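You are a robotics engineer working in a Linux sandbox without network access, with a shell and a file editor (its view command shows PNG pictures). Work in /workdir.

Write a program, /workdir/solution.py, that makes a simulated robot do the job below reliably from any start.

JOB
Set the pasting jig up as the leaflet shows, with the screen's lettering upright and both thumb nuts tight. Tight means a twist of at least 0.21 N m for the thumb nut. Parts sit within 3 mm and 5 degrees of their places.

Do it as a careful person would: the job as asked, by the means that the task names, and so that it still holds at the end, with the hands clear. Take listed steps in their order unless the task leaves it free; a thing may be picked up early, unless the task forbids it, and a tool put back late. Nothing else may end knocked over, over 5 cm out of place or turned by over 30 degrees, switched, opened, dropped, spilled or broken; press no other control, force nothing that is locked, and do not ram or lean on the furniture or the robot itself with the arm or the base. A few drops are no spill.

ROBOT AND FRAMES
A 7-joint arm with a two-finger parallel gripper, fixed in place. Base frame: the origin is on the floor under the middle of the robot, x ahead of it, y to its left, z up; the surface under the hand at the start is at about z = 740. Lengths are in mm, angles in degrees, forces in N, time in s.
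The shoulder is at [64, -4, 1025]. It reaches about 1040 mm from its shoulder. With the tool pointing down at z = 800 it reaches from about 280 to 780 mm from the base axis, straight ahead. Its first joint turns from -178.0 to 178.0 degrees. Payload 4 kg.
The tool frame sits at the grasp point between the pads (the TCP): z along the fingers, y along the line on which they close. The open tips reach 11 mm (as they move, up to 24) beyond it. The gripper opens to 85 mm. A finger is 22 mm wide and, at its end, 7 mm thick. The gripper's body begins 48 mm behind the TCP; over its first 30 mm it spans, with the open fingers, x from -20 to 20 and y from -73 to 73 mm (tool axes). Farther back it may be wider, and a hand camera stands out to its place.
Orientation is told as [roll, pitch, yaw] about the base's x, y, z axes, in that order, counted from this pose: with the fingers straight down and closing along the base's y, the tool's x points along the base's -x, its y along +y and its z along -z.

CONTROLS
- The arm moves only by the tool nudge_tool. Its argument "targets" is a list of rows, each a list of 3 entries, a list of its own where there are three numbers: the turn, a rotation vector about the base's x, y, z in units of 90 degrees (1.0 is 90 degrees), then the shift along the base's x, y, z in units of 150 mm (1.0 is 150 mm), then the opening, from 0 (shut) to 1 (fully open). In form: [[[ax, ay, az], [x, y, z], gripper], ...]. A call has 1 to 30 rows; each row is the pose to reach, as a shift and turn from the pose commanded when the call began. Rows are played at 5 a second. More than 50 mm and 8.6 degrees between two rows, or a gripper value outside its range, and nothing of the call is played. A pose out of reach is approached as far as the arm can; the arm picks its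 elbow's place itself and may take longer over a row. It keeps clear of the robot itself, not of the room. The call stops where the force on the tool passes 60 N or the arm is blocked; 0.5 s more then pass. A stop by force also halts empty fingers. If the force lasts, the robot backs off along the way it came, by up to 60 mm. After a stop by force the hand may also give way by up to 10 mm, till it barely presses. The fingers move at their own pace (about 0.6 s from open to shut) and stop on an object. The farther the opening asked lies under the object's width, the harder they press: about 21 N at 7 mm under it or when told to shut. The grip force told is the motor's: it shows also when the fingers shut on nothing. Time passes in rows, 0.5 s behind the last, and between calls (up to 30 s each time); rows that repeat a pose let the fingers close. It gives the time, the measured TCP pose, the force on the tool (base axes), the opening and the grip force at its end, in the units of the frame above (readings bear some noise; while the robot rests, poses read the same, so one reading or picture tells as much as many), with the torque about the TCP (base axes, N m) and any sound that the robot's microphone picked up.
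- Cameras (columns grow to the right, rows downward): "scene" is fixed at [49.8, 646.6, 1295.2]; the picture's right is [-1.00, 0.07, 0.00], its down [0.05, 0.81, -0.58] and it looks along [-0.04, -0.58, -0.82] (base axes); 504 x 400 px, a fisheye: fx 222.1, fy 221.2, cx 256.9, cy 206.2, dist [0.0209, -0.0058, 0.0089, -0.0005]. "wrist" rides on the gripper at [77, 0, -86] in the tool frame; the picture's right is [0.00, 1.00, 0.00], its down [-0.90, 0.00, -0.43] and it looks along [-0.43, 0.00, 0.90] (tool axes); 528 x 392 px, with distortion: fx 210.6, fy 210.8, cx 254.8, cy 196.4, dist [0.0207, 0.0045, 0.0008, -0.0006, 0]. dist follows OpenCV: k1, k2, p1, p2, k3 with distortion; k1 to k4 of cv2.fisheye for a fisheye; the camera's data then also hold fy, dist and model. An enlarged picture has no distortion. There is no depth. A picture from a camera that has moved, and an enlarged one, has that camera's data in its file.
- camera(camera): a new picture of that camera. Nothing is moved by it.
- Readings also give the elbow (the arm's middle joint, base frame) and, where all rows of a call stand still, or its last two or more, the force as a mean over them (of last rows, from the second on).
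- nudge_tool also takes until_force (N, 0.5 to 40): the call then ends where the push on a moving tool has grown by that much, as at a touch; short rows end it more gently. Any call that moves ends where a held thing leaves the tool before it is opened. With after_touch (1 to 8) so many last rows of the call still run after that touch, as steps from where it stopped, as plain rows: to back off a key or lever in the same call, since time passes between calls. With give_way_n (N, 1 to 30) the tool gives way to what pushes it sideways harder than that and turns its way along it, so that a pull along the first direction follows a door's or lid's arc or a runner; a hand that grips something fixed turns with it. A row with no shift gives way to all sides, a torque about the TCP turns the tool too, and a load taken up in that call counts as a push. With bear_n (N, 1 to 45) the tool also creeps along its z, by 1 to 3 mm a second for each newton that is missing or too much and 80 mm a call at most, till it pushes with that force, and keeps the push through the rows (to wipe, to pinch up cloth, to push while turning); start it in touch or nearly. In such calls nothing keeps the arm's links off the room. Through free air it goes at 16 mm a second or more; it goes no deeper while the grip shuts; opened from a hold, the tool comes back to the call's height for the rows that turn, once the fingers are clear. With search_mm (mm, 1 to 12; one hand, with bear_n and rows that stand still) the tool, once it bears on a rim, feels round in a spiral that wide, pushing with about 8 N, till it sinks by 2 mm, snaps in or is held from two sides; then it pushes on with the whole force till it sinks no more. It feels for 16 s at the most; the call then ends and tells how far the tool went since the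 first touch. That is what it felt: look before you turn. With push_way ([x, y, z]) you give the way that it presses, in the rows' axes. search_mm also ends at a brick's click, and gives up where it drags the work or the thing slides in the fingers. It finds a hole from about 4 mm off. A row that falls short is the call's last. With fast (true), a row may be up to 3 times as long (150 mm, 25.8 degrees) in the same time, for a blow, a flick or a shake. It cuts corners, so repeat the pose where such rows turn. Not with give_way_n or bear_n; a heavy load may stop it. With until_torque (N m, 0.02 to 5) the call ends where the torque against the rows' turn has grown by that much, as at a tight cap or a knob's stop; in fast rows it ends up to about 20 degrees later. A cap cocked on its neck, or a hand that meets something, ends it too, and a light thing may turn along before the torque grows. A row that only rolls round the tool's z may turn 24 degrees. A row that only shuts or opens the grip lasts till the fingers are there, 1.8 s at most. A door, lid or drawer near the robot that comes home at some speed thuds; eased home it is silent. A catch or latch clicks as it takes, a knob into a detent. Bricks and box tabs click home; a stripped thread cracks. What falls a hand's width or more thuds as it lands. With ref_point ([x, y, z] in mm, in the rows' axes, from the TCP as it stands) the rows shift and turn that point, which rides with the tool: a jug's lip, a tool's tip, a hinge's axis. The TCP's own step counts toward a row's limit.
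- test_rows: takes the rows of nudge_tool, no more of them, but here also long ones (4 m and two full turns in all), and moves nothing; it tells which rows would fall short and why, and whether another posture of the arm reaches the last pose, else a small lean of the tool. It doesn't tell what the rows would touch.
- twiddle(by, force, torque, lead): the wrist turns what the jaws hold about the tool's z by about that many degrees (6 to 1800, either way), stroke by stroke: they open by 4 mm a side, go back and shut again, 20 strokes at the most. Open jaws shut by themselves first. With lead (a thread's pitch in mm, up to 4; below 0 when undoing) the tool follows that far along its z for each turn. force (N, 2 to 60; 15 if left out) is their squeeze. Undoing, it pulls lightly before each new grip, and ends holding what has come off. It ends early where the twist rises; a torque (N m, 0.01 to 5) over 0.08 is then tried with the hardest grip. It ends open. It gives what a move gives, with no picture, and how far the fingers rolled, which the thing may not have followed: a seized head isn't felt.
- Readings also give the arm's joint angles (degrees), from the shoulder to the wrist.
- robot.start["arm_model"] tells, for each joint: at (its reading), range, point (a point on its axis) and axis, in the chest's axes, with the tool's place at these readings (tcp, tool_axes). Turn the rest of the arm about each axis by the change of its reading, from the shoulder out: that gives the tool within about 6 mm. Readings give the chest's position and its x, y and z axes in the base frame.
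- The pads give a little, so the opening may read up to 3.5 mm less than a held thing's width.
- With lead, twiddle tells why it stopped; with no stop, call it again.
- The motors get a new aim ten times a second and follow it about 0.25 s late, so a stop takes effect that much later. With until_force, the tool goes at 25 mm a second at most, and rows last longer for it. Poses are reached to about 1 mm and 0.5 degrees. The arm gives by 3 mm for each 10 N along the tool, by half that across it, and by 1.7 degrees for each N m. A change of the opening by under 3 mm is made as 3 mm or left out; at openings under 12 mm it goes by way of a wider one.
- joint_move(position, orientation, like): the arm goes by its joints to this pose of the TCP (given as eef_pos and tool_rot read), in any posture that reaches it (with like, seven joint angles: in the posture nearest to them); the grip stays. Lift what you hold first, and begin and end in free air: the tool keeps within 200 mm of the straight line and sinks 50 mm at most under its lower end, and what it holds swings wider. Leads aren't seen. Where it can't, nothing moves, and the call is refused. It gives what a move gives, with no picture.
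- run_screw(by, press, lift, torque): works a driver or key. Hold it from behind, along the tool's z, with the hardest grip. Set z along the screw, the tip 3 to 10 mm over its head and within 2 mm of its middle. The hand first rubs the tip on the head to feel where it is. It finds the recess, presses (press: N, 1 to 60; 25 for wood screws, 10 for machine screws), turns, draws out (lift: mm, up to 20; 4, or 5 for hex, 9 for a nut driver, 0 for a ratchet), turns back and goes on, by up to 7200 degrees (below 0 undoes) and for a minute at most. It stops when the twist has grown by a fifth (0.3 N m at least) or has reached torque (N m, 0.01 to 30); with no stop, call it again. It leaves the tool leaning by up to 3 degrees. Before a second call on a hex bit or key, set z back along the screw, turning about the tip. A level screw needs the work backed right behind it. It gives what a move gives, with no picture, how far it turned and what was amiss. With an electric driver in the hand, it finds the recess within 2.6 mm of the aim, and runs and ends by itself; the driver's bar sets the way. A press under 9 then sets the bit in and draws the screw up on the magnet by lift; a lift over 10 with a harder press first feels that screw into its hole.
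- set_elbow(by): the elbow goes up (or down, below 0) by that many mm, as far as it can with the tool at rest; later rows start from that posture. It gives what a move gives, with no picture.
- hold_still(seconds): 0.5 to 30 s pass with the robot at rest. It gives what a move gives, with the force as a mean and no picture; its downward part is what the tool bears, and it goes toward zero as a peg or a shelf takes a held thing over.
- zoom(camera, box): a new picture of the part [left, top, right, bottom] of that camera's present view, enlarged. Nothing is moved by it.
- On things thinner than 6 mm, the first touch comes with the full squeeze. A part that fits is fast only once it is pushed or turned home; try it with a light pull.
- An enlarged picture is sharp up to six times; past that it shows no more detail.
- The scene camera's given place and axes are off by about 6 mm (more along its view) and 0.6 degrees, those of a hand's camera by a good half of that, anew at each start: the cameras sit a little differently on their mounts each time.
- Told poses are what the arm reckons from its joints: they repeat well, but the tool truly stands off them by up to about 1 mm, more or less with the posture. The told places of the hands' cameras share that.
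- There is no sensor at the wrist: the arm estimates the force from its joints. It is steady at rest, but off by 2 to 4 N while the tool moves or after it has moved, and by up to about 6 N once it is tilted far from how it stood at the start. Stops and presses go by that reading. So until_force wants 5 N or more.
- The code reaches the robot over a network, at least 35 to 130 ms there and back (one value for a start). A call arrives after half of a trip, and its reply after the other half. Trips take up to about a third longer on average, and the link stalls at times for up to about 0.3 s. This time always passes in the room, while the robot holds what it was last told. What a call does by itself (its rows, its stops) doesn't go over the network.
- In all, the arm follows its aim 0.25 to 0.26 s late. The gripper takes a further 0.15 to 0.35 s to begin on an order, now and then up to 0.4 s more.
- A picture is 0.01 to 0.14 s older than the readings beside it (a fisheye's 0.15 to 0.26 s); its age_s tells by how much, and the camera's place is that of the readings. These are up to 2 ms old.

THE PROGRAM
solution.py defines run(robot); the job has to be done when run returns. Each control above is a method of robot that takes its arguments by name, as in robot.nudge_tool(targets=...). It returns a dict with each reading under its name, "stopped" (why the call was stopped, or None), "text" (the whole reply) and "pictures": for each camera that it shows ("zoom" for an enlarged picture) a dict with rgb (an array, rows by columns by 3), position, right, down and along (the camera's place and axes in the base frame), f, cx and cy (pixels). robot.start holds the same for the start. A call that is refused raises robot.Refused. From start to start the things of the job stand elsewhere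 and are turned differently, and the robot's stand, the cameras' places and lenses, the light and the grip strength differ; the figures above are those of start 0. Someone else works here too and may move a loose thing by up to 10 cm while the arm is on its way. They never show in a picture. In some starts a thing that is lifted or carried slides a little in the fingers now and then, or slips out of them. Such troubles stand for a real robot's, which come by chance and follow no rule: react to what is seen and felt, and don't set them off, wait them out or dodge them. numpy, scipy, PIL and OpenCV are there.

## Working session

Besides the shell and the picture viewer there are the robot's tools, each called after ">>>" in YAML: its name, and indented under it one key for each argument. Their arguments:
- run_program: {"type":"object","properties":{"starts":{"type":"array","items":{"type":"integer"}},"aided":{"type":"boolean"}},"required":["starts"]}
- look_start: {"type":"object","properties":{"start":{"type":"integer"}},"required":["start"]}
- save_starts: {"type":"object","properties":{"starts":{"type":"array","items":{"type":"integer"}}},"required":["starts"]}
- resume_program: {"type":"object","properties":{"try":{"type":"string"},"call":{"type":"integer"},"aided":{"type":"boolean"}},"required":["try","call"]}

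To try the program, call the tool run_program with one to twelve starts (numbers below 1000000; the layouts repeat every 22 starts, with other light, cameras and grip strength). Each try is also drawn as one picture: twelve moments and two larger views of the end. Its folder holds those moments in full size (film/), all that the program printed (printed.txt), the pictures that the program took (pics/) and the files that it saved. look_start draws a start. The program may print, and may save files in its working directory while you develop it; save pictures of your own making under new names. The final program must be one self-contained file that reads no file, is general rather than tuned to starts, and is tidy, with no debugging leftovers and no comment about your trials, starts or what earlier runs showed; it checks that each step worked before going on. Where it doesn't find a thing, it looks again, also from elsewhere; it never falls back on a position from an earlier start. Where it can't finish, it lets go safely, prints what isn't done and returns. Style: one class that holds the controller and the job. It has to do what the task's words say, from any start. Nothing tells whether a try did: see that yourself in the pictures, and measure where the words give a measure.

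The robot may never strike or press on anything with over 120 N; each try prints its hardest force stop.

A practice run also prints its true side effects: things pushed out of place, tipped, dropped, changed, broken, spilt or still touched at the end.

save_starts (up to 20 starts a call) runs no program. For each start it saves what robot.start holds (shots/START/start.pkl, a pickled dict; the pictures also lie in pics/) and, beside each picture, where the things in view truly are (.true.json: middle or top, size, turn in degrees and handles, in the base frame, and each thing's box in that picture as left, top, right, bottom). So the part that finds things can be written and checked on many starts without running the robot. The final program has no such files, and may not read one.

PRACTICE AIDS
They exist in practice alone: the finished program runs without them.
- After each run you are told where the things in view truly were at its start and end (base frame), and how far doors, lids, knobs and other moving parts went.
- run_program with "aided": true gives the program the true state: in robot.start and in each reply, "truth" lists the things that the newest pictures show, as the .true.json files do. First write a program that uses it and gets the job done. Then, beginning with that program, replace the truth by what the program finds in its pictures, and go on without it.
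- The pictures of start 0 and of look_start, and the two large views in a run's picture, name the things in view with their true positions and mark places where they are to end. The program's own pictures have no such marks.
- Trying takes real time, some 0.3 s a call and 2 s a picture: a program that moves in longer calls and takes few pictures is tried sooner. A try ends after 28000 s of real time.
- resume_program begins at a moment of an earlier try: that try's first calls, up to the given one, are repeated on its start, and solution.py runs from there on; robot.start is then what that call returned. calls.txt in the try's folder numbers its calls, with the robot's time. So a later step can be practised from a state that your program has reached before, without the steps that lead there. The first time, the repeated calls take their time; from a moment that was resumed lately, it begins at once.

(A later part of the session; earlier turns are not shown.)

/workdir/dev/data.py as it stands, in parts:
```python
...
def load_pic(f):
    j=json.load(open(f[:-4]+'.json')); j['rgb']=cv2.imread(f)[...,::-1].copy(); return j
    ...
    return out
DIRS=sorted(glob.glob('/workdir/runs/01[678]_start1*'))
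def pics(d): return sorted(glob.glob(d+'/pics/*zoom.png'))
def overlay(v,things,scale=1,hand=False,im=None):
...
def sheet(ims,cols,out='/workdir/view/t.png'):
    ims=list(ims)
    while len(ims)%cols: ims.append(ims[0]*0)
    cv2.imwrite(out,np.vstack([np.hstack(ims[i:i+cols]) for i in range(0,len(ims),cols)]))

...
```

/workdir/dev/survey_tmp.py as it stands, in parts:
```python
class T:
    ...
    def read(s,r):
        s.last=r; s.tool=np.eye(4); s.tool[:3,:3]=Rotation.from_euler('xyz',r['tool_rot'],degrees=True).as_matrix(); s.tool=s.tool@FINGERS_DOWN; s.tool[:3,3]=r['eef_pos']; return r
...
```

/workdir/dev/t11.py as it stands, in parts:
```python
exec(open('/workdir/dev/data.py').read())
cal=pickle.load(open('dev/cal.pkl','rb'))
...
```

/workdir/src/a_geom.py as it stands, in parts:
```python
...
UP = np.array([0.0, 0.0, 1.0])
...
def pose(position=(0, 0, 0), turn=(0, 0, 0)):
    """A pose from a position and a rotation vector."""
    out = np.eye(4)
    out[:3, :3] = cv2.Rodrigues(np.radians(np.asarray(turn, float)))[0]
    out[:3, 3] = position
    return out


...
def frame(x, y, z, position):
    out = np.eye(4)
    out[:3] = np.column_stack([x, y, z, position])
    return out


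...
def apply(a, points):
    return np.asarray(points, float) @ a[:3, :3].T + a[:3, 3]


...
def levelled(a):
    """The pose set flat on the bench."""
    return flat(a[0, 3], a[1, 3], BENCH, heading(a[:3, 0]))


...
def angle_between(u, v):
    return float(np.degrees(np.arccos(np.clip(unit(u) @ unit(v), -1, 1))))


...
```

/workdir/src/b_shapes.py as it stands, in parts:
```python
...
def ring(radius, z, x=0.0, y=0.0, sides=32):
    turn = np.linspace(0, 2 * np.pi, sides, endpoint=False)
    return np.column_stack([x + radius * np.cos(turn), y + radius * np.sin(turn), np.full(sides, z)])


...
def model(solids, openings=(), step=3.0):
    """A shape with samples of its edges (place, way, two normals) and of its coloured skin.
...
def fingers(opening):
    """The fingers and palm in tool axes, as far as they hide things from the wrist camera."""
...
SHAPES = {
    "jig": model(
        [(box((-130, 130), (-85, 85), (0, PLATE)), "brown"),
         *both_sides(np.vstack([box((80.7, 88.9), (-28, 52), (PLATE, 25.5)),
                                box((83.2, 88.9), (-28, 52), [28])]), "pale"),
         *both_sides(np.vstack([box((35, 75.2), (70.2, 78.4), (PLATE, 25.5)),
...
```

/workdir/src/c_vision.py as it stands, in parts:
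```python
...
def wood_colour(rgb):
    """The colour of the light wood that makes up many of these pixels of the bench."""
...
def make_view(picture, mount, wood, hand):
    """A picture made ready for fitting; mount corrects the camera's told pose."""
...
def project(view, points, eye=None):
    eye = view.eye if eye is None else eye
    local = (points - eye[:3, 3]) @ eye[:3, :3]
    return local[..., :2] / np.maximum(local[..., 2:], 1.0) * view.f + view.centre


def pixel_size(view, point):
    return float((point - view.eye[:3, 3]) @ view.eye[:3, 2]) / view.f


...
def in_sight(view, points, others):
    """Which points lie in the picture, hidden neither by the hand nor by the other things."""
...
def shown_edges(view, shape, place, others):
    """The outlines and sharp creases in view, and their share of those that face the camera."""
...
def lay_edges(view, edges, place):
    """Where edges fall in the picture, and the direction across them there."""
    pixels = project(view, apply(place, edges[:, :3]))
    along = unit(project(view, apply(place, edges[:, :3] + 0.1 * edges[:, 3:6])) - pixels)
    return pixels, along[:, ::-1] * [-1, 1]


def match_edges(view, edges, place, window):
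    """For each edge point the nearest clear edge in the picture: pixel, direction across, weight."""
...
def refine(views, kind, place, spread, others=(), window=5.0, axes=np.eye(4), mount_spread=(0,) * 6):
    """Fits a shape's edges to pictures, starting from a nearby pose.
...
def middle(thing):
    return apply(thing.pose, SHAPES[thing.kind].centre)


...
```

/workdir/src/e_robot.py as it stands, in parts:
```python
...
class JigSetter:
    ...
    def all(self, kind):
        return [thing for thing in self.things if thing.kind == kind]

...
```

>>> run_program:
  starts: [21,0]
  aided: true

```text
start 21: the program ran to its end; ended at 275 s after 193 calls; force stops 0; side effects: jig nut1 is still touched; picture: runs/020_start21/film.png
truly, at the start (base frame, mm): pasting jig middle [467.0, 389.0, 777.0], turned -45.0 degrees; small chalkboard middle [239.0, 366.0, 750.0], turned -48.0 degrees; framed screen middle [483.0, 109.0, 754.0], turned -39.0 degrees; toe clamp middle [220.0, 626.0, 761.0], turned -108.0 degrees; stop peg middle [339.0, 632.0, 765.0], turned -1.0 degrees; toe clamp middle [338.0, 553.0, 761.0], turned 158.0 degrees; stop peg middle [560.0, 506.0, 765.0], turned 159.0 degrees; orange squeegee middle [568.0, 200.0, 773.0], turned -15.0 degrees; thumb nut middle [697.0, 236.0, 748.0], turned 89.0 degrees; thumb nut middle [287.0, 234.0, 748.0], turned -98.0 degrees
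truly, at the end (base frame, mm): pasting jig middle [467.0, 389.0, 777.0], turned -45.0 degrees; small chalkboard middle [475.0, 398.0, 770.0], turned 135.0 degrees; framed screen middle [475.0, 398.0, 778.0], turned -45.0 degrees; toe clamp middle [537.0, 335.0, 781.0], turned 135.0 degrees; stop peg middle [460.0, 319.0, 771.0], turned 32.0 degrees; toe clamp middle [413.0, 459.0, 781.0], turned -45.0 degrees; stop peg middle [396.0, 382.0, 771.0], turned 170.0 degrees; orange squeegee middle [568.0, 200.0, 773.0], turned -15.0 degrees; thumb nut middle [524.0, 344.0, 846.0], turned -135.0 degrees; squeegee holder middle [568.0, 200.0, 749.0], turned -15.0 degrees; leaflet middle [678.0, 580.0, 873.0], turned -41.0 degrees
0.07  0.09 -0.07  0.05  0.07] 0.93/0.42/0.55
[141  205]   held [-0.06  0.19  0.01 -0.25 -0.2  -0.68] 0.93/0.47/0.76
[143  205]   jig [ 0.15 -0.1   0.27 -0.    0.03  0.  ] 0.96/0.31/0.52
[147  208]   held [-0.2   0.03  0.11 -0.06  0.01 -0.11] 0.93/0.54/0.74
[149  208]   jig [-0.19 -0.13 -0.1  -0.02 -0.01  0.03] 0.93/0.31/0.52
[152  218]   lower True from [ 0.01  0.04 57.51 -0.11  0.13  0.08] to [ 0.14  0.07 -0.31  0.03 -0.15 -0.34]
[152  218]  inserted right toe clamp [ 0.14  0.07 -0.31]
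[156  222]   jig [ 0.28  0.14  0.12  0.12  0.04 -0.06] 0.92/0.34/0.42
[156  222]  SEATED right toe clamp [-0.13  0.17 -0.51] 0.69 0.23 0.98
[156  222] PLAN left toe clamp direct cost 4 w 22 tilt 0 roll -84/81
[159  225]   part clamp True [-0.07 -0.87 -0.59  0.    0.    0.23] 0.90/0.57/1.00 0.90/0.57/1.00
[163  232]  fetched 22.1 20.6
[167  240]   held [ 0.67 -0.19 -0.17  0.6  -0.31 -0.03] 0.95/0.89/0.88
[169  240]   jig [ 1.89  0.45 -0.48 -0.18  0.1  -0.02] 0.85/0.59/0.45
[172  243]   held [ 0.43  0.04  0.61 -0.    0.56 -0.06] 0.96/0.91/0.88
[174  243]   jig [ 0.11  0.16  0.12  0.02 -0.03  0.04] 0.91/0.74/0.38
[177  253]   lower True from [-0.15  0.03 57.13  0.37  0.29  0.  ] to [-0.34  0.2  -0.78 -0.05  0.15  0.  ]
[177  253]  inserted left toe clamp [-0.3   0.17 -0.78]
the jig is not where it was
[181  257] PLAN right thumb nut direct cost 7 w 28 tilt 0 roll -37/-61
[184  263]   part nut True [-0.32 -0.81 -0.78  0.    0.    1.37] 0.89/0.46/1.00 0.89/0.46/1.00
[188  270]  fetched 27.5 20.4
[191  274]   held [ 1.4   0.56 -1.7   1.85  0.82  0.23] 0.48/0.34/0.78 0.78/0.28/0.85
the jig is not where it was
Traceback (most recent call last):
  File "solution.py", line 1289, in run
    _run(R())
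    ~~~~^^^^^
  File "solution.py", line 1219, in run
    JigSetter(robot).run()
    ~~~~~~~~~~~~~~~~~~~~^^
  File "solution.py", line 1208, in run
    self.advance(seat)
    ~~~~~~~~~~~~^^^^^^
  File "solution.py", line 1191, in advance
    self.insert(seat, plan)
    ~~~~~~~~~~~^^^^^^^^^^^^
  File "solution.py", line 1260, in g
    r = f(s, *a, **k)
  File "solution.py", line 1117, in insert
    self.line_up(base, on_base, entry + 4)
    ~~~~~~~~~~~~^^^^^^^^^^^^^^^^^^^^^^^^^^
  File "solution.py", line 1095, in line_up
    self.locate_jig(views)
    ~~~~~~~~~~~~~~~^^^^^^^
  File "solution.py", line 1260, in g
    r = f(s, *a, **k)
  File "solution.py", line 994, in locate_jig
    raise RuntimeError("the jig is not where it was")
RuntimeError: the jig is not where it was
real 260 cpu 39

start 0: the program ran to its end; ended at 242 s after 178 calls; force stops 0; side effects: jig clamp1 is still touched; picture: runs/020_start0/film.png
truly, at the start (base frame, mm): pasting jig middle [355.0, 505.0, 777.0], turned 0.0 degrees; small chalkboard middle [208.0, 318.0, 750.0], turned 154.0 degrees; framed screen middle [470.0, 304.0, 754.0], turned -91.0 degrees; toe clamp middle [65.0, 451.0, 761.0], turned -173.0 degrees; stop peg middle [93.0, 523.0, 765.0], turned -34.0 degrees; toe clamp middle [19.0, 393.0, 761.0], turned 102.0 degrees; stop peg middle [194.0, 450.0, 765.0], turned 38.0 degrees; orange squeegee middle [608.0, 533.0, 773.0], turned 7.0 degrees; thumb nut middle [364.0, 290.0, 748.0], turned -20.0 degrees; thumb nut middle [601.0, 328.0, 748.0], turned 107.0 degrees; squeegee holder middle [608.0, 533.0, 749.0], turned 7.0 degrees
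truly, at the end (base frame, mm): pasting jig middle [355.0, 505.0, 777.0], turned 0.0 degrees; small chalkboard middle [355.0, 517.0, 770.0], turned 0.0 degrees; framed screen middle [356.0, 518.0, 778.0], turned 0.0 degrees; toe clamp middle [443.0, 517.0, 781.0], turned -180.0 degrees; stop peg middle [400.0, 450.0, 771.0], turned -34.0 degrees; toe clamp middle [270.0, 517.0, 861.0], turned -1.0 degrees; stop peg middle [310.0, 451.0, 771.0], turned 44.0 degrees; orange squeegee middle [608.0, 533.0, 773.0], turned 7.0 degrees; thumb nut middle [364.0, 290.0, 748.0], turned -20.0 degrees; leaflet middle [271.0, 781.0, 873.0], turned -10.0 degrees; squeegee holder middle [608.0, 533.0, 749.0], turned 7.0 degrees
  176]   jig [-0.06  0.02  0.06 -0.03 -0.   -0.07] 0.89/0.34/0.50
[130  180]   lower True from [ 0.27 -0.1  19.89  0.18  0.08 -0.17] to [ 0.76  0.32 -0.05  0.08 -0.42 -0.17]
[130  180]  inserted screen [0.54 0.87 0.37]
[134  184]   jig [ 0.19 -0.06 -0.42 -0.01 -0.    0.02] 0.92/0.49/0.66
[134  184]  SEATED screen [0.25 0.79 0.29] 0.09 0.24 0.97
[134  184] PLAN right toe clamp direct cost 2 w 22 tilt 0 roll -81/-53
[136  188]   part clamp True [-0.57 -0.16 -0.74  0.    0.   -0.58] 0.94/0.86/1.00 0.94/0.86/1.00
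[143  198]  fetched 21.9 20.3
[146  203]   held [-1.2   0.99 -6.33 -1.65 -8.02  1.02] 0.63/0.67/0.87 0.73/0.65/0.87
[148  203]   jig [-0.32  1.1  -0.17  0.04 -0.08  0.07] 0.93/0.57/0.56
[151  206]   held [ 1.68  0.24  6.53  1.67  8.18 -0.93] 0.68/0.69/0.88 0.99/0.79/0.85
[153  206]   jig [-0.11  0.09  0.02  0.06  0.01  0.01] 0.85/0.54/0.40
[157  210]   held [-0.18  0.07  0.41 -0.17 -0.34 -0.13] 0.97/0.76/0.85
[159  210]   jig [-0.03 -0.18 -0.   -0.09  0.03 -0.05] 0.88/0.77/0.42
[162  220]   lower True from [ 0.47 -0.22 57.98  0.19  0.38 -0.31] to [-0.29  0.02 -0.91 -0.01  0.08  0.09]
[162  220]  inserted right toe clamp [-0.29  0.02 -0.91]
[166  224]   jig [-0.05  0.08  0.12  0.    0.09  0.02] 0.75/0.61/0.39
[166  224]  SEATED right toe clamp [-0.43  0.06 -0.53] 0.39 0.06 0.97
[166  224] PLAN left toe clamp direct cost 0 w 22 tilt 0 roll 5/-70
[169  229]   part clamp True [ 0.68 -2.02 -0.    0.    0.    0.55] 1.00/0.92/1.00 1.00/0.92/1.00
[173  236]  fetched 21.9 20.3
[176  241]   held [ 0.82  0.79 -0.93  0.77  0.39  0.2 ] 0.47/0.79/0.84 1.00/0.85/0.83
the jig is not where it was
Traceback (most recent call last):
  File "solution.py", line 1289, in run
    _run(R())
    ~~~~^^^^^
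  File "solution.py", line 1219, in run
    JigSetter(robot).run()
    ~~~~~~~~~~~~~~~~~~~~^^
  File "solution.py", line 1208, in run
    self.advance(seat)
    ~~~~~~~~~~~~^^^^^^
  File "solution.py", line 1191, in advance
    self.insert(seat, plan)
    ~~~~~~~~~~~^^^^^^^^^^^^
  File "solution.py", line 1260, in g
    r = f(s, *a, **k)
  File "solution.py", line 1117, in insert
    self.line_up(base, on_base, entry + 4)
    ~~~~~~~~~~~~^^^^^^^^^^^^^^^^^^^^^^^^^^
  File "solution.py", line 1095, in line_up
    self.locate_jig(views)
    ~~~~~~~~~~~~~~~^^^^^^^
  File "solution.py", line 1260, in g
    r = f(s, *a, **k)
  File "solution.py", line 994, in locate_jig
    raise RuntimeError("the jig is not where it was")
RuntimeError: the jig is not where it was
real 218 cpu 36
```

```bash
cd /workdir && cat > dev/replay.py <<'EOF'
exec(open('/workdir/dev/data.py').read())
class Run:
    def __init__(s,d):
        s.d=d if os.path.isdir(d) else glob.glob('/workdir/runs/'+d+'*')[0]
        s.log=pickle.load(open(s.d+'/log.pkl','rb')); s.files=pics(s.d); s.snaps={}; truth=None; k=0
        for i,e in enumerate(s.log):
            if e[0]=='truth': truth=e[1]
            if e[0]=='snap':
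                after=next((x[2] for x in s.log[i:] if x[0] in('after','fail')),e[2])
                s.snaps[e[2]['calls']]=Record(who=e[1],state=e[2],after=after,file=s.files[k],truth=truth); k+=1
    def view(s,c):
        n=s.snaps[c]; st=n.state; p=load_pic(n.file)
        v=make_view(p,st['mount'],st['wood'] if st['wood'] is not None else wood_colour(p['rgb']),(fingers(round(st['width'])),st['tool'])); v.raw=p['rgb']; return v
    def things(s,c,which='after'):
        return [Record(kind=k,pose=T,seat=seat,held=h) for k,T,seat,h in getattr(s.snaps[c],which)['things']]
    def show(s,c,which='after',hand=False,draw=True):
        v=s.view(c); th=[(t.kind,t.pose) for t in s.things(c,which) if (project(v,middle(t))>-300).all() and (project(v,middle(t))<900).all() and pixel_size(v,middle(t))>0]
        im=overlay(v,th if draw else [],1,hand); cv2.putText(im,'%s %d %s'%(s.d.split('start')[-1],c,s.snaps[c].who),(5,16),0,.55,(255,255,255),2); return im
if __name__=='__main__' and len(sys.argv)>2 and sys.argv[0].endswith('replay.py'):
    ims=[]
    for a in sys.argv[1:]:
        if '_' in a: r=Run(a)
        elif a=='list': print([(c,n.who) for c,n in r.snaps.items()])
        else: ims.append(r.show(int(a.rstrip('sr')),'state' if a[-1]=='s' else 'after',draw=a[-1]!='r'))
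    if ims: sheet(ims,min(3,len(ims)) if len(ims)!=4 else 2)
EOF
head -c 7000 runs/020_start21/printed.txt; python3 dev/replay.py 020_start21 180 181 191 192 193 020_start0 146 176 177 178
```

```text
[ 11   19] cal [ 0.46 -0.66  4.66 -0.24 -0.    0.02] [465.49 388.91 740.01] -44.9 [181. 139. 105.]
[ 25   37] search [('screen', [483.0, 109.0, 754.0], 0), ('chalkboard', [238.0, 366.0, 751.0], 0), ('holder', [567.0, 200.0, 750.0], 0), ('squeegee', [567.0, 200.0, 773.0], 0), ('clamp', [336.0, 553.0, 762.0], 0), ('clamp', [218.0, 626.0, 762.0], 0), ('nut', [696.0, 236.0, 747.0], 0), ('nut', [286.0, 233.0, 749.0], 0), ('peg', [558.0, 507.0, 765.0], 0), ('peg', [335.0, 634.0, 762.0], 0)] missing []
[ 25   37] PLAN chalkboard direct cost 9 w 10 tilt 0 roll 65/-89
[ 27   55]   part chalkboard True [ 0.71  0.52 -0.51  0.    0.    0.05] 1.00/0.80/0.82 1.00/0.80/0.82
[ 31   62]  fetched 9.9 20.6
[ 35   70]   held [-1.4   1.44  0.43  0.01 -0.03 -0.06] 0.95/0.83/0.74
[ 36   70]   jig [-0.59 -0.36 -0.11  0.01 -0.02 -0.03] 0.95/0.42/0.28
[ 39   73]   held [ 0.1   0.09  0.2   0.01  0.   -0.04] 0.95/0.85/0.73
[ 40   73]   jig [-0.02 -0.24  0.21  0.07 -0.05  0.11] 0.92/0.17/0.34
[ 41   76]   lower True from [ 0.04  0.34 11.69  0.09  0.06 -0.31] to [-0.02 -0.07  0.27 -0.33 -0.08 -0.21]
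[ 41   76]  inserted chalkboard [-0.02 -0.07  0.27]
[ 45   79]   jig [ 0.11  0.21 -0.13 -0.02  0.14 -0.11] 0.96/0.29/0.59
[ 45   79]  SEATED chalkboard [-0.29 -0.2   0.51] 0.1 0.06 1.00
[ 45   79] PLAN right stop peg direct cost 11 w 16 tilt 0 roll -62/7
[ 48   96]   part peg True [ 1.64 -2.34  0.35  0.    0.    7.4 ] 0.95/0.73/1.00 0.95/0.72/1.00
[ 55  105]  fetched 15.6 21.6
[ 58  110]   held [ 1.23 -0.04 -1.61  0.42  0.56 -0.01] 0.98/0.65/0.82
[ 60  110]   jig [ 0.58  0.03  0.56 -0.12  0.01  0.09] 0.96/0.42/0.51
[ 63  113]   held [ 0.08  0.52  0.11  0.01 -0.13 -0.03] 0.97/0.61/0.75
[ 65  113]   jig [ 0.3  -0.1  -0.21  0.06 -0.02  0.02] 0.95/0.31/0.43
[ 66  113]   held [-0.01  0.   -0.04  0.   -0.03 -0.05] 0.98/0.61/0.75
[ 68  113]   jig [ 0.02 -0.02  0.    0.03 -0.02 -0.  ] 0.96/0.40/0.43
[ 71  116]   held [-0.19 -0.55 -0.43  0.   -0.37 -0.04] 0.87/0.38/0.85 0.87/0.47/0.88
[ 73  116]   jig [-0.37  0.16  0.05  0.02  0.03  0.01] 0.99/0.39/0.35
[ 74  120]    ~ stopped in row 15: the force on the tool changed by as much as was asked; the commanded pose now lies on the row's line, as far along as the tool got F [-1.4, 0.2, 0.5] w 15.6
[ 74  120]   lower False from [-0.35  0.1  18.94 -0.37  0.01 -0.09] to [-0.14 -0.13  0.52 -0.16  0.5   0.01]
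[ 74  120]  inserted right stop peg [-0.14 -0.13  0.52]
[ 78  125]   jig [ 0.08 -0.14 -0.05 -0.04 -0.04 -0.  ] 0.96/0.48/0.45
[ 78  125]  SEATED right stop peg [-0.2  -0.72 -0.06] 0.28 0.0 0.98
[ 78  125] PLAN left stop peg direct cost 13 w 16 tilt 5 roll -4/-4
[ 81  132]   part peg True [ 1.27 -1.86  0.28  0.    0.    3.5 ] 0.94/0.88/1.00 0.93/0.88/1.00
[ 85  139]  fetched 16.0 20.9
[ 88  143]   held [ 0.5  -0.23 -0.    0.84  0.49  0.02] 1.00/0.57/0.89
[ 90  143]   jig [ 0.18 -0.02 -0.27  0.09  0.14 -0.02] 0.97/0.56/0.76
[ 93  146]   held [ 0.18 -0.17 -0.55  0.09 -0.32  0.11] 0.99/0.48/0.90
[ 95  146]   jig [ 0.02  0.21 -0.12 -0.05  0.03  0.  ] 0.95/0.45/0.50
[ 96  146]   held [ 0.11 -0.02 -0.35  0.   -0.21  0.07] 0.98/0.45/0.90
[ 98  146]   jig [ 0.03 -0.02  0.02  0.01 -0.05 -0.  ] 0.97/0.46/0.50
[101  150]   held [-0.01 -0.1   0.19 -0.03  0.57 -0.04] 0.91/0.23/0.94
[103  150]   jig [-0.13 -0.15  0.09  0.04  0.07  0.01] 0.98/0.49/0.42
[104  154]    ~ stopped in row 15: the force on the tool changed by as much as was asked; the commanded pose now lies on the row's line, as far along as the tool got F [0.0, 1.7, 0.3] w 15.6
[104  154]   lower False from [ 0.11  0.11 18.37  0.41 -0.29  0.16] to [-0.24  0.44  0.85 -0.01 -0.15  0.15]
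[104  154]  inserted left stop peg [-0.24  0.44  0.85]
[108  157]   jig [ 0.15  0.04 -0.1  -0.02 -0.05 -0.03] 0.97/0.46/0.52
[108  157]  SEATED left stop peg [-0.13 -0.2   0.82] 0.41 0.0 1.00
[108  157] PLAN screen direct cost 13 w 7 tilt 0 roll -50/-88
[110  162]   part screen True [-1.05 -0.49  0.37  0.    0.    0.26] 0.94/0.78/0.86 0.94/0.78/0.86
[114  169]  fetched 6.8 20.5
[117  174]   held [-0.12  1.53  0.67 -0.14 -0.24 -0.11] 0.97/0.77/0.78
[118  174]   jig [-1.15  0.1   0.15 -0.04 -0.22 -0.02] 0.96/0.25/0.37
[121  176]   held [ 0.16  0.05 -0.21 -0.02 -0.06 -0.04] 0.98/0.78/0.78
[122  176]   jig [ 0.38 -0.    0.    0.02 -0.01  0.01] 0.97/0.30/0.36
[123  180]   lower True from [-0.2   0.43 20.05  0.11 -0.14 -0.1 ] to [ 0.7   0.75  0.3   0.32 -0.21  0.  ]
[123  180]  inserted screen [0.48 0.95 0.71]
[127  184]   jig [-0.24 -0.06 -0.07  0.07 -0.02 -0.03] 0.96/0.40/0.48
[127  184]  SEATED screen [-0.12  0.72  0.21] 0.1 0.09 0.98
[127  184] PLAN right toe clamp direct cost 1 w 22 tilt 0 roll -4/-79
[129  189]   part clamp True [ 0.87 -0.33 -1.    0.    0.    0.49] 0.91/0.87/1.00 0.91/0.87/1.00
[133  196]  fetched 22.1 21.2
[136  202]   held [0.97 1.49 1.91 0.58 2.95 0.7 ] 0.43/0.56/0.87 0.87/0.59/0.76
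[138  202]   jig [-0.46  0.07  0.09 -0.07  0.05  0.07] 0.93/0.42/0.55
[141  205]   held [-0.06  0.19  0.01 -0.25 -0.2  -0.68] 0.93/0.47/0.76
[143  205]   jig [ 0.15 -0.1   0.27 -0.    0.03  0.  ] 0.96/0.31/0.52
[147  208]   held [-0.2   0.03  0.11 -0.06  0.01 -0.11] 0.93/0.54/0.74
[149  208]   jig [-0.19 -0.13 -0.1  -0.02 -0.01  0.03] 0.93/0.31/0.52
[152  218]   lower True from [ 0.01  0.04 57.51 -0.11  0.13  0.08] to [ 0.14  0.07 -0.31  0.03 -0.15 -0.34]
[152  218]  inserted right toe clamp [ 0.14  0.07 -0.31]
[156  222]   jig [ 0.28  0.14  0.12  0.12  0.04 -0.06] 0.92/0.34/0.42
[156  222]  SEATED right toe clamp [-0.13  0.17 -0.51] 0.69 0.23 0.98
[156  222] PLAN left toe clamp direct cost 4 w 22 tilt 0 roll -84/81
[159  225]   part clamp True [-0.07 -0.87 -0.59  0.    0.    0.23] 0.90/0.57/1.00 0.90/0.57/1.00
[163  232]  fetched 22.1 20.6
[167  240]   held [ 0.67 -0.19 -0.17  0.6  -0.31 -0.03] 0.95/0.89/0.88
[169  240]   jig [ 1.89  0.45 -0.48 -0.18  0.1  -0.02] 0.85/0.59/0.45
[172  243]   held [ 0.43  0.04  0.61 -0.    0.56 -0.06] 0.96/0.91/0.88
[174  243]   jig [ 0.11  0.16  0.12  0.02 -0.03  0.04] 0.91/0.74/0.38
[177  253]   lower True from [-0.15  0.03 57.13  0.37  0.29  0.  ] to [-0.34  0.2  -0.78 -0.05  0.15  0.  ]
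[177  253]  inserted left toe clamp [-0.3   0.17 -0.78]
the jig is not where it was
[181  257] PLAN right thumb nut direct cost 7 w 28 tilt 0 roll -37/-61
[184  263]   part nut True [-0.32 -0.81 -0.78  0.    0.    1.37] 0.89/0.46/1.00 0.89/0.46/1.00
[188  270]  fetched 27.5 20.4
[191  274]   held [ 1.4   0.56 -1.7   1.85  0.82  0.23] 0.48/0.34/0.78 0.78/0.28/0.85
the jig is not where it was
Traceback (most recent call last):
  File "solution.py", line 1289, in run
    _run(R())
    ~~~~^^^^^
  File "solution.py", line 1219, in run
    JigSetter(robot).run()
    ~~~~~~~~~~~~~~~~~~~~^^
  File "solution.py", line 1208, in run
    self.advance(seat)
    ~~~~~~~~~~~~^^^^^^
  File "solution.py", line 1191, in advance
    self.insert(seat, plan)
    ~~~~~~~~~~~^^^^^^^^^^^^
  File "solution.py", line 1260, in g
    r = f(s, *a, **k)
  File "solution.py", line 1117, in insert
    self.line_up(base, on_base, entry + 4)
numpy/_core/_methods.py:144: RuntimeWarning: invalid value encountered in scalar divide
  ret = ret.dtype.type(ret / rcount)
```

View /workdir/view/t.png

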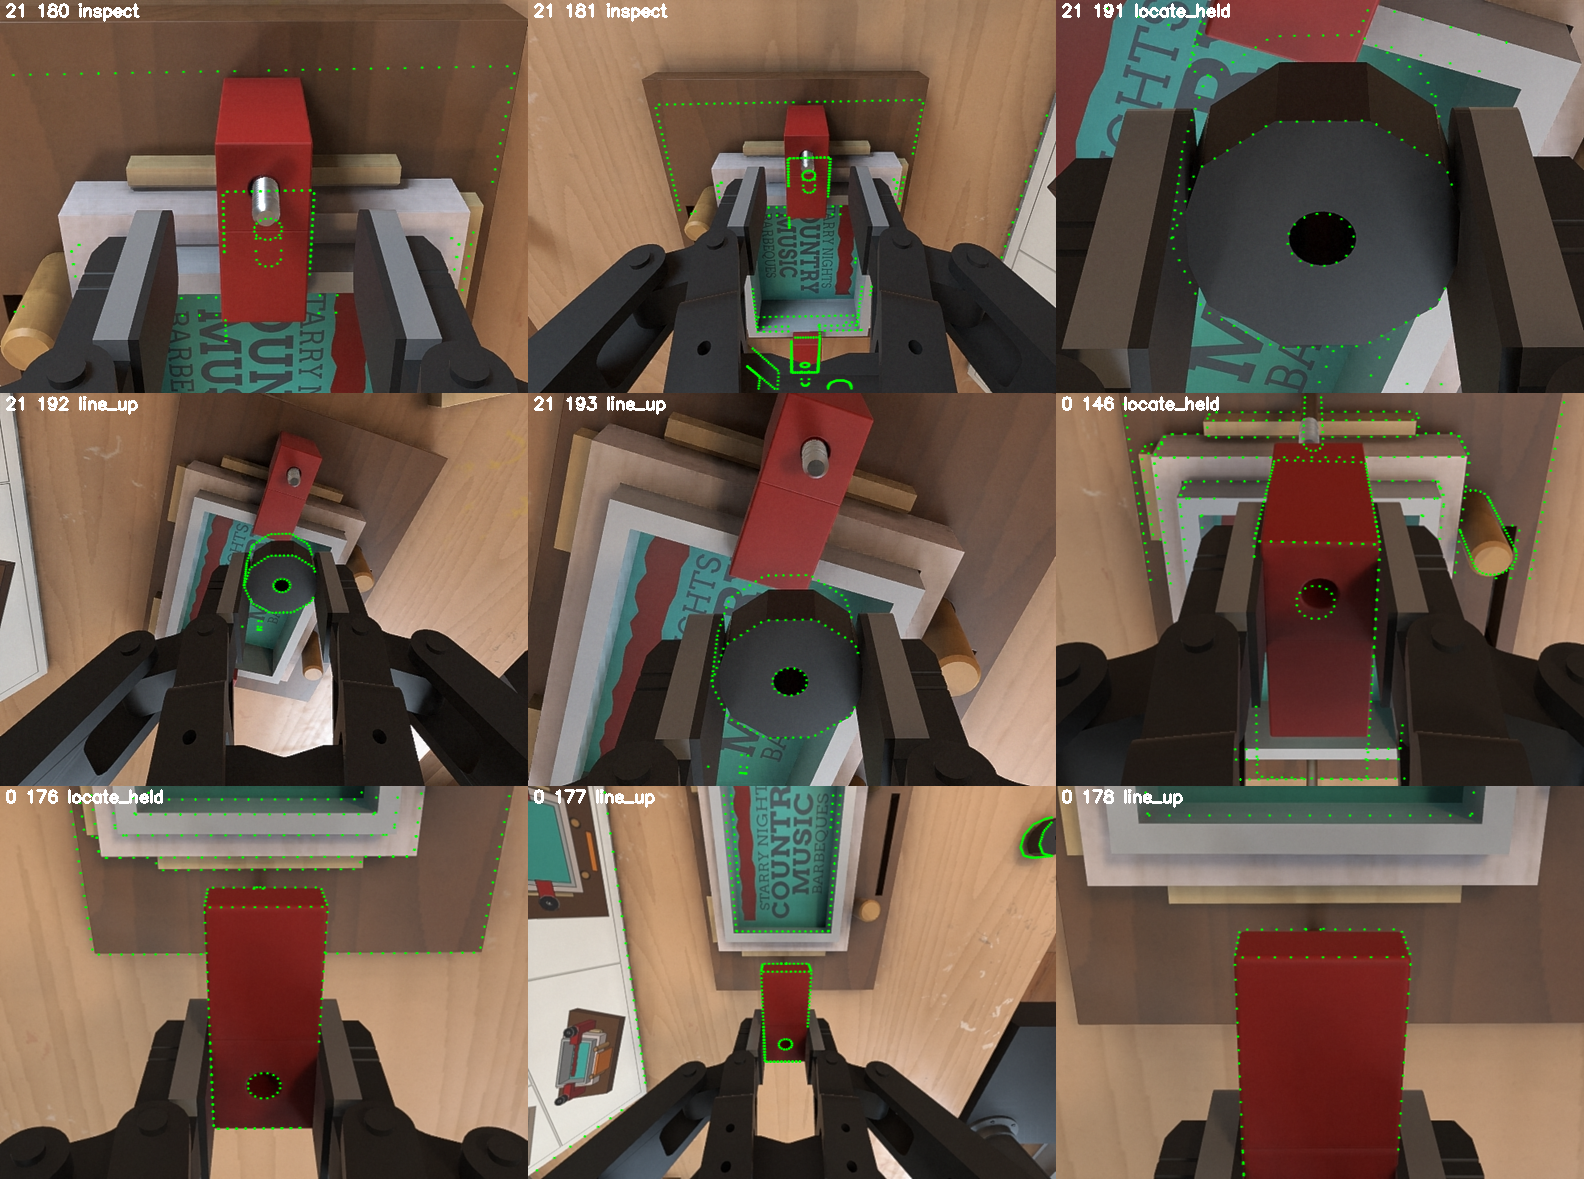

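```bash
cd /workdir && python3 dev/replay.py 020_start21 184 184r 191r 129 136 141 2>/dev/null
```

```text
(no output)
```

View /workdir/view/t.png

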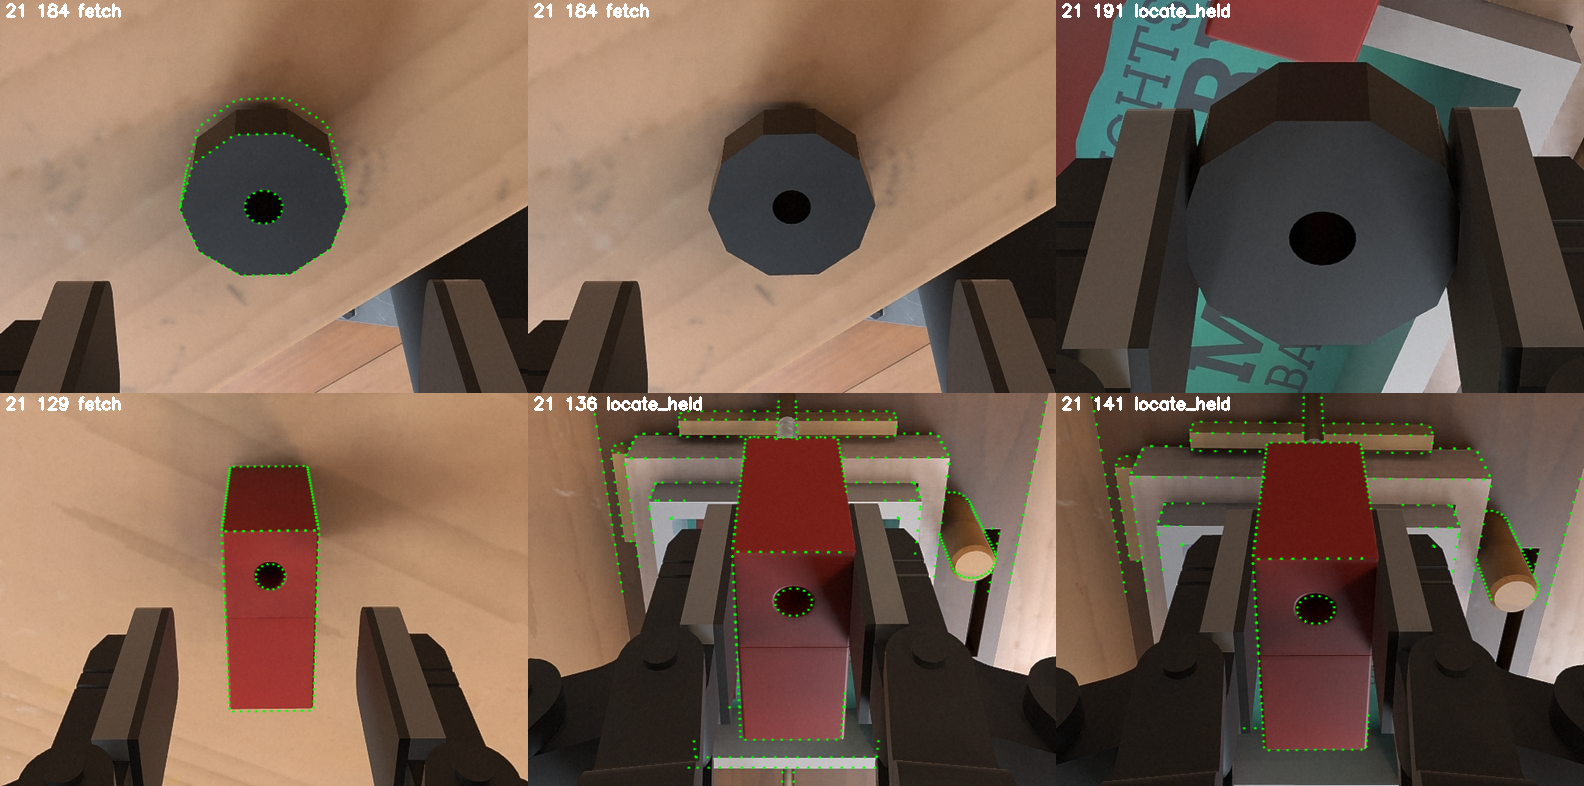

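```bash
cd /workdir && cat > dev/t12.py <<'EOF'
exec(open('/workdir/dev/replay.py').read())
c=[]
for name in ('020_start21','020_start0'):
    r=Run(name); 
    for k,n in r.snaps.items():
        if k<26 or k>150: continue
        p=json.load(open(n.file[:-4]+'.json')); eye=frame(p['right'],p['down'],p['along'],p['position'])@n.state['mount']
        v=Record(eye=eye,f=p['f'],centre=np.array([p['cx'],p['cy']]),size=np.array([528,393]),hand=(fingers(round(n.state['width'])),n.state['tool']))
        for t in r.things(k,'state'):
            if t.kind=='nut' and pixel_size(v,middle(t))>0 and in_sight(v,middle(t)[None],[o for o in r.things(k,'state') if o.kind!='nut'])[0]:
                c.append((90-angle_between(eye[:3,3]-middle(t),UP),pixel_size(v,middle(t)),n.file,project(v,middle(t))))
c.sort(key=lambda x:x[0]); ims=[]
for e,ps,f,u in c[:8]:
    print(e,ps,f); im=cv2.imread(f); s=300/(50/ps)
    ims.append(cv2.warpAffine(im,np.array([[s,0,150-s*u[0]],[0,s,150-s*u[1]]]),(300,300),flags=cv2.INTER_CUBIC))
sheet(ims,4)
EOF
python3 dev/t12.py
```

```text
22.452582661329103 1.0690171307235228 /workdir/runs/020_start0/pics/148_zoom.png
22.464496195160606 1.232305144219732 /workdir/runs/020_start0/pics/149_zoom.png
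24.78539247837807 1.1453683586319148 /workdir/runs/020_start0/pics/144_zoom.png
24.79287014195937 1.186001050702201 /workdir/runs/020_start0/pics/145_zoom.png
24.984812409735667 0.8626209222027346 /workdir/runs/020_start0/pics/154_zoom.png
24.984828558307285 1.1865193196413277 /workdir/runs/020_start0/pics/155_zoom.png
27.160236707338143 1.1406012847549873 /workdir/runs/020_start0/pics/111_zoom.png
27.186130009932114 1.1414704139425322 /workdir/runs/020_start0/pics/114_zoom.png
```

View /workdir/view/t.png

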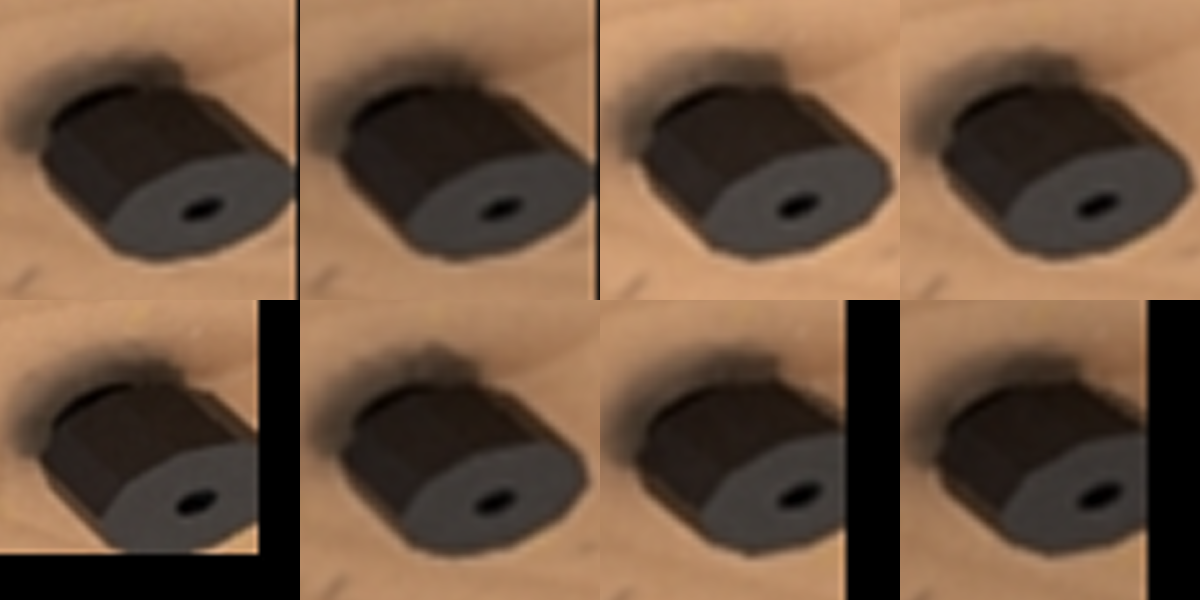

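```bash
cd /workdir && cat > dev/t13.py <<'EOF'
exec(open('/workdir/dev/replay.py').read())
import warnings; warnings.simplefilter('ignore')
def resid(v,kind,P,others=()):
    e,_=shown_edges(v,SHAPES[kind],P,others); px,ac,cl=match_edges(v,e,P,3.0); m=((px-lay_edges(v,e,P)[0])*ac).sum(1)
    return np.mean(np.where(cl>.3,np.minimum(m**2,4),4))
def mk(R,h,rb,hole=3.3): SHAPES['nut']=model([(np.vstack([ring(R,h,sides=10),ring(R,16,sides=10)]),'soot'),(np.vstack([ring(rb,0),ring(rb,h+1)]),'soot')],[ring(hole,16,sides=16)],step=1.0)
r=Run('020_start21'); v=r.view(184); P0=[t.pose for t in r.things(184) if t.kind=='nut' and np.linalg.norm(project(v,middle(t))-v.centre)<100][0]
for R in (14.4,14.6,14.8):
    out=[]
    for h in (3,3.5,4,4.5,5):
        mk(R,h,9); P=refine([v],'nut',levelled(P0),(3,3,.01,0,0,5),window=8)[0]; out.append(resid(v,'nut',P))
    print(R,np.array(out))
r=Run('020_start0'); vs=[r.view(k) for k in r.snaps if any(s in r.snaps[k].file for s in ('148_','149_','144_','145_','155_'))]
P0=[t.pose for t in r.things(100) if t.kind=='nut' and t.pose[0,3]<400][0]
for rb in (8,9,10,11,12):
    mk(14.6,4,rb); print(rb,np.mean([resid(v,'nut',refine([v],'nut',P0,(3,3,1,0,0,8),window=5)[0]) for v in vs]))
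EOF
python3 dev/t13.py
```

```text
14.4 [1.44 1.21 0.98 0.8  0.98]
14.6 [0.68 0.77 0.55 0.26 0.18]
14.8 [1.62 1.74 1.69 1.41 1.19]Traceback (most recent call last):
  File "/workdir/dev/t13.py", line 14, in <module>
    P0=[t.pose for t in r.things(100) if t.kind=='nut' and t.pose[0,3]<400][0]
                        ~~~~~~~~^^^^^
  File "<string>", line 15, in things
KeyError: 100
```

```bash
cd /workdir && sed -i 's/r.things(100)/r.things(148)/; s/for h in (3,3.5,4,4.5,5)/for h in (4,4.5,4.8,5,5.3,5.6,6)/; s/for R in (14.4,14.6,14.8)/for R in (14.5,14.55,14.6,14.65)/; s/mk(14.6,4,rb)/mk(14.6,4.8,rb)/' dev/t13.py && python3 dev/t13.py
```

```text
14.5 [0.49 0.33 0.3  0.33 0.42 0.6  0.85]
14.55 [0.42 0.25 0.19 0.2  0.27 0.41 0.7 ]
14.6 [0.55 0.26 0.2  0.18 0.23 0.34 0.59]
14.65 [0.7  0.37 0.28 0.26 0.28 0.35 0.55]Traceback (most recent call last):
  File "/workdir/dev/t13.py", line 16, in <module>
    mk(14.6,4.8,rb); print(rb,np.mean([resid(v,'nut',refine([v],'nut',P0,(3,3,1,0,0,8),window=5)[0]) for v in vs]))
                                       ~~~~~^^^^^^^^^^^^^^^^^^^^^^^^^^^^^^^^^^^^^^^^^^^^^^^^^^^^^^^^
  File "/workdir/dev/t13.py", line 4, in resid
    e,_=shown_edges(v,SHAPES[kind],P,others); px,ac,cl=match_edges(v,e,P,3.0); m=((px-lay_edges(v,e,P)[0])*ac).sum(1)
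                                                       ~~~~~~~~~~~^^^^^^^^^^^
  File "/workdir/src/c_vision.py", line 141, in match_edges
    profile = sum(cv2.remap(view.contrast, np.float32(line + aside * across[:, None, ::-1] * [1, -1]), None,
              ~~~^^^^^^^^^^^^^^^^^^^^^^^^^^^^^^^^^^^^^^^^^^^^^^^^^^^^^^^^^^^^^^^^^^^^^^^^^^^^^^^^^^^^^^^^^^^
                            cv2.INTER_LINEAR, borderMode=cv2.BORDER_REPLICATE) for aside in (-1.5, 0, 1.5)) / 3
                            ^^^^^^^^^^^^^^^^^^^^^^^^^^^^^^^^^^^^^^^^^^^^^^^^^^^^^^^^^^^^^^^^^^^^^^^^^^^^^^^
  File "/workdir/src/c_vision.py", line 141, in <genexpr>
    profile = sum(cv2.remap(view.contrast, np.float32(line + aside * across[:, None, ::-1] * [1, -1]), None,
                  ~~~~~~~~~^^^^^^^^^^^^^^^^^^^^^^^^^^^^^^^^^^^^^^^^^^^^^^^^^^^^^^^^^^^^^^^^^^^^^^^^^^^^^^^^^
                            cv2.INTER_LINEAR, borderMode=cv2.BORDER_REPLICATE) for aside in (-1.5, 0, 1.5)) / 3
                            ^^^^^^^^^^^^^^^^^^^^^^^^^^^^^^^^^^^^^^^^^^^^^^^^^^
cv2.error: OpenCV(4.12.0) /io/opencv/modules/imgproc/src/imgwarp.cpp:1703: error: (-215:Assertion failed) !_map1.empty() in function 'remap'
```

```bash
cd /workdir && python3 - <<'EOF'
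s=open('dev/t13.py').read()
s=s[:s.index("r=Run('020_start21')")]+'''
r=Run('020_start0'); ks=[k for k in r.snaps if any('/'+s in r.snaps[k].file for s in ('148_','149_','144_','145_','155_'))]; vs=[r.view(k) for k in ks]
P0=[t.pose for t in r.things(ks[0]) if t.kind=='nut' and in_sight(vs[0],middle(t)[None],[])[0]][0]
ims=[]
for rb in (8,9,10,11,12):
    mk(14.58,4.9,rb); Ps=[refine([v],'nut',P0,(3,3,1,0,0,8),window=5)[0] for v in vs]; print(rb,np.mean([resid(v,'nut',P) for v,P in zip(vs,Ps)]))
    v,P=vs[0],Ps[0]; u=(project(v,apply(P,[0,0,8]))*6).astype(int); im=cv2.copyMakeBorder(overlay(v,[('nut',P)],6),200,200,200,200,0); ims.append(im[u[1]+50:u[1]+350,u[0]+50:u[0]+350])
sheet(ims,5)
'''
open('dev/t13.py','w').write(s)
EOF
python3 dev/t13.py
```

```text
8 0.2930443146707819
9 0.3386434742914681
10 0.5182680675053108
11 0.7391468075433878
12 0.8330814642234481
```

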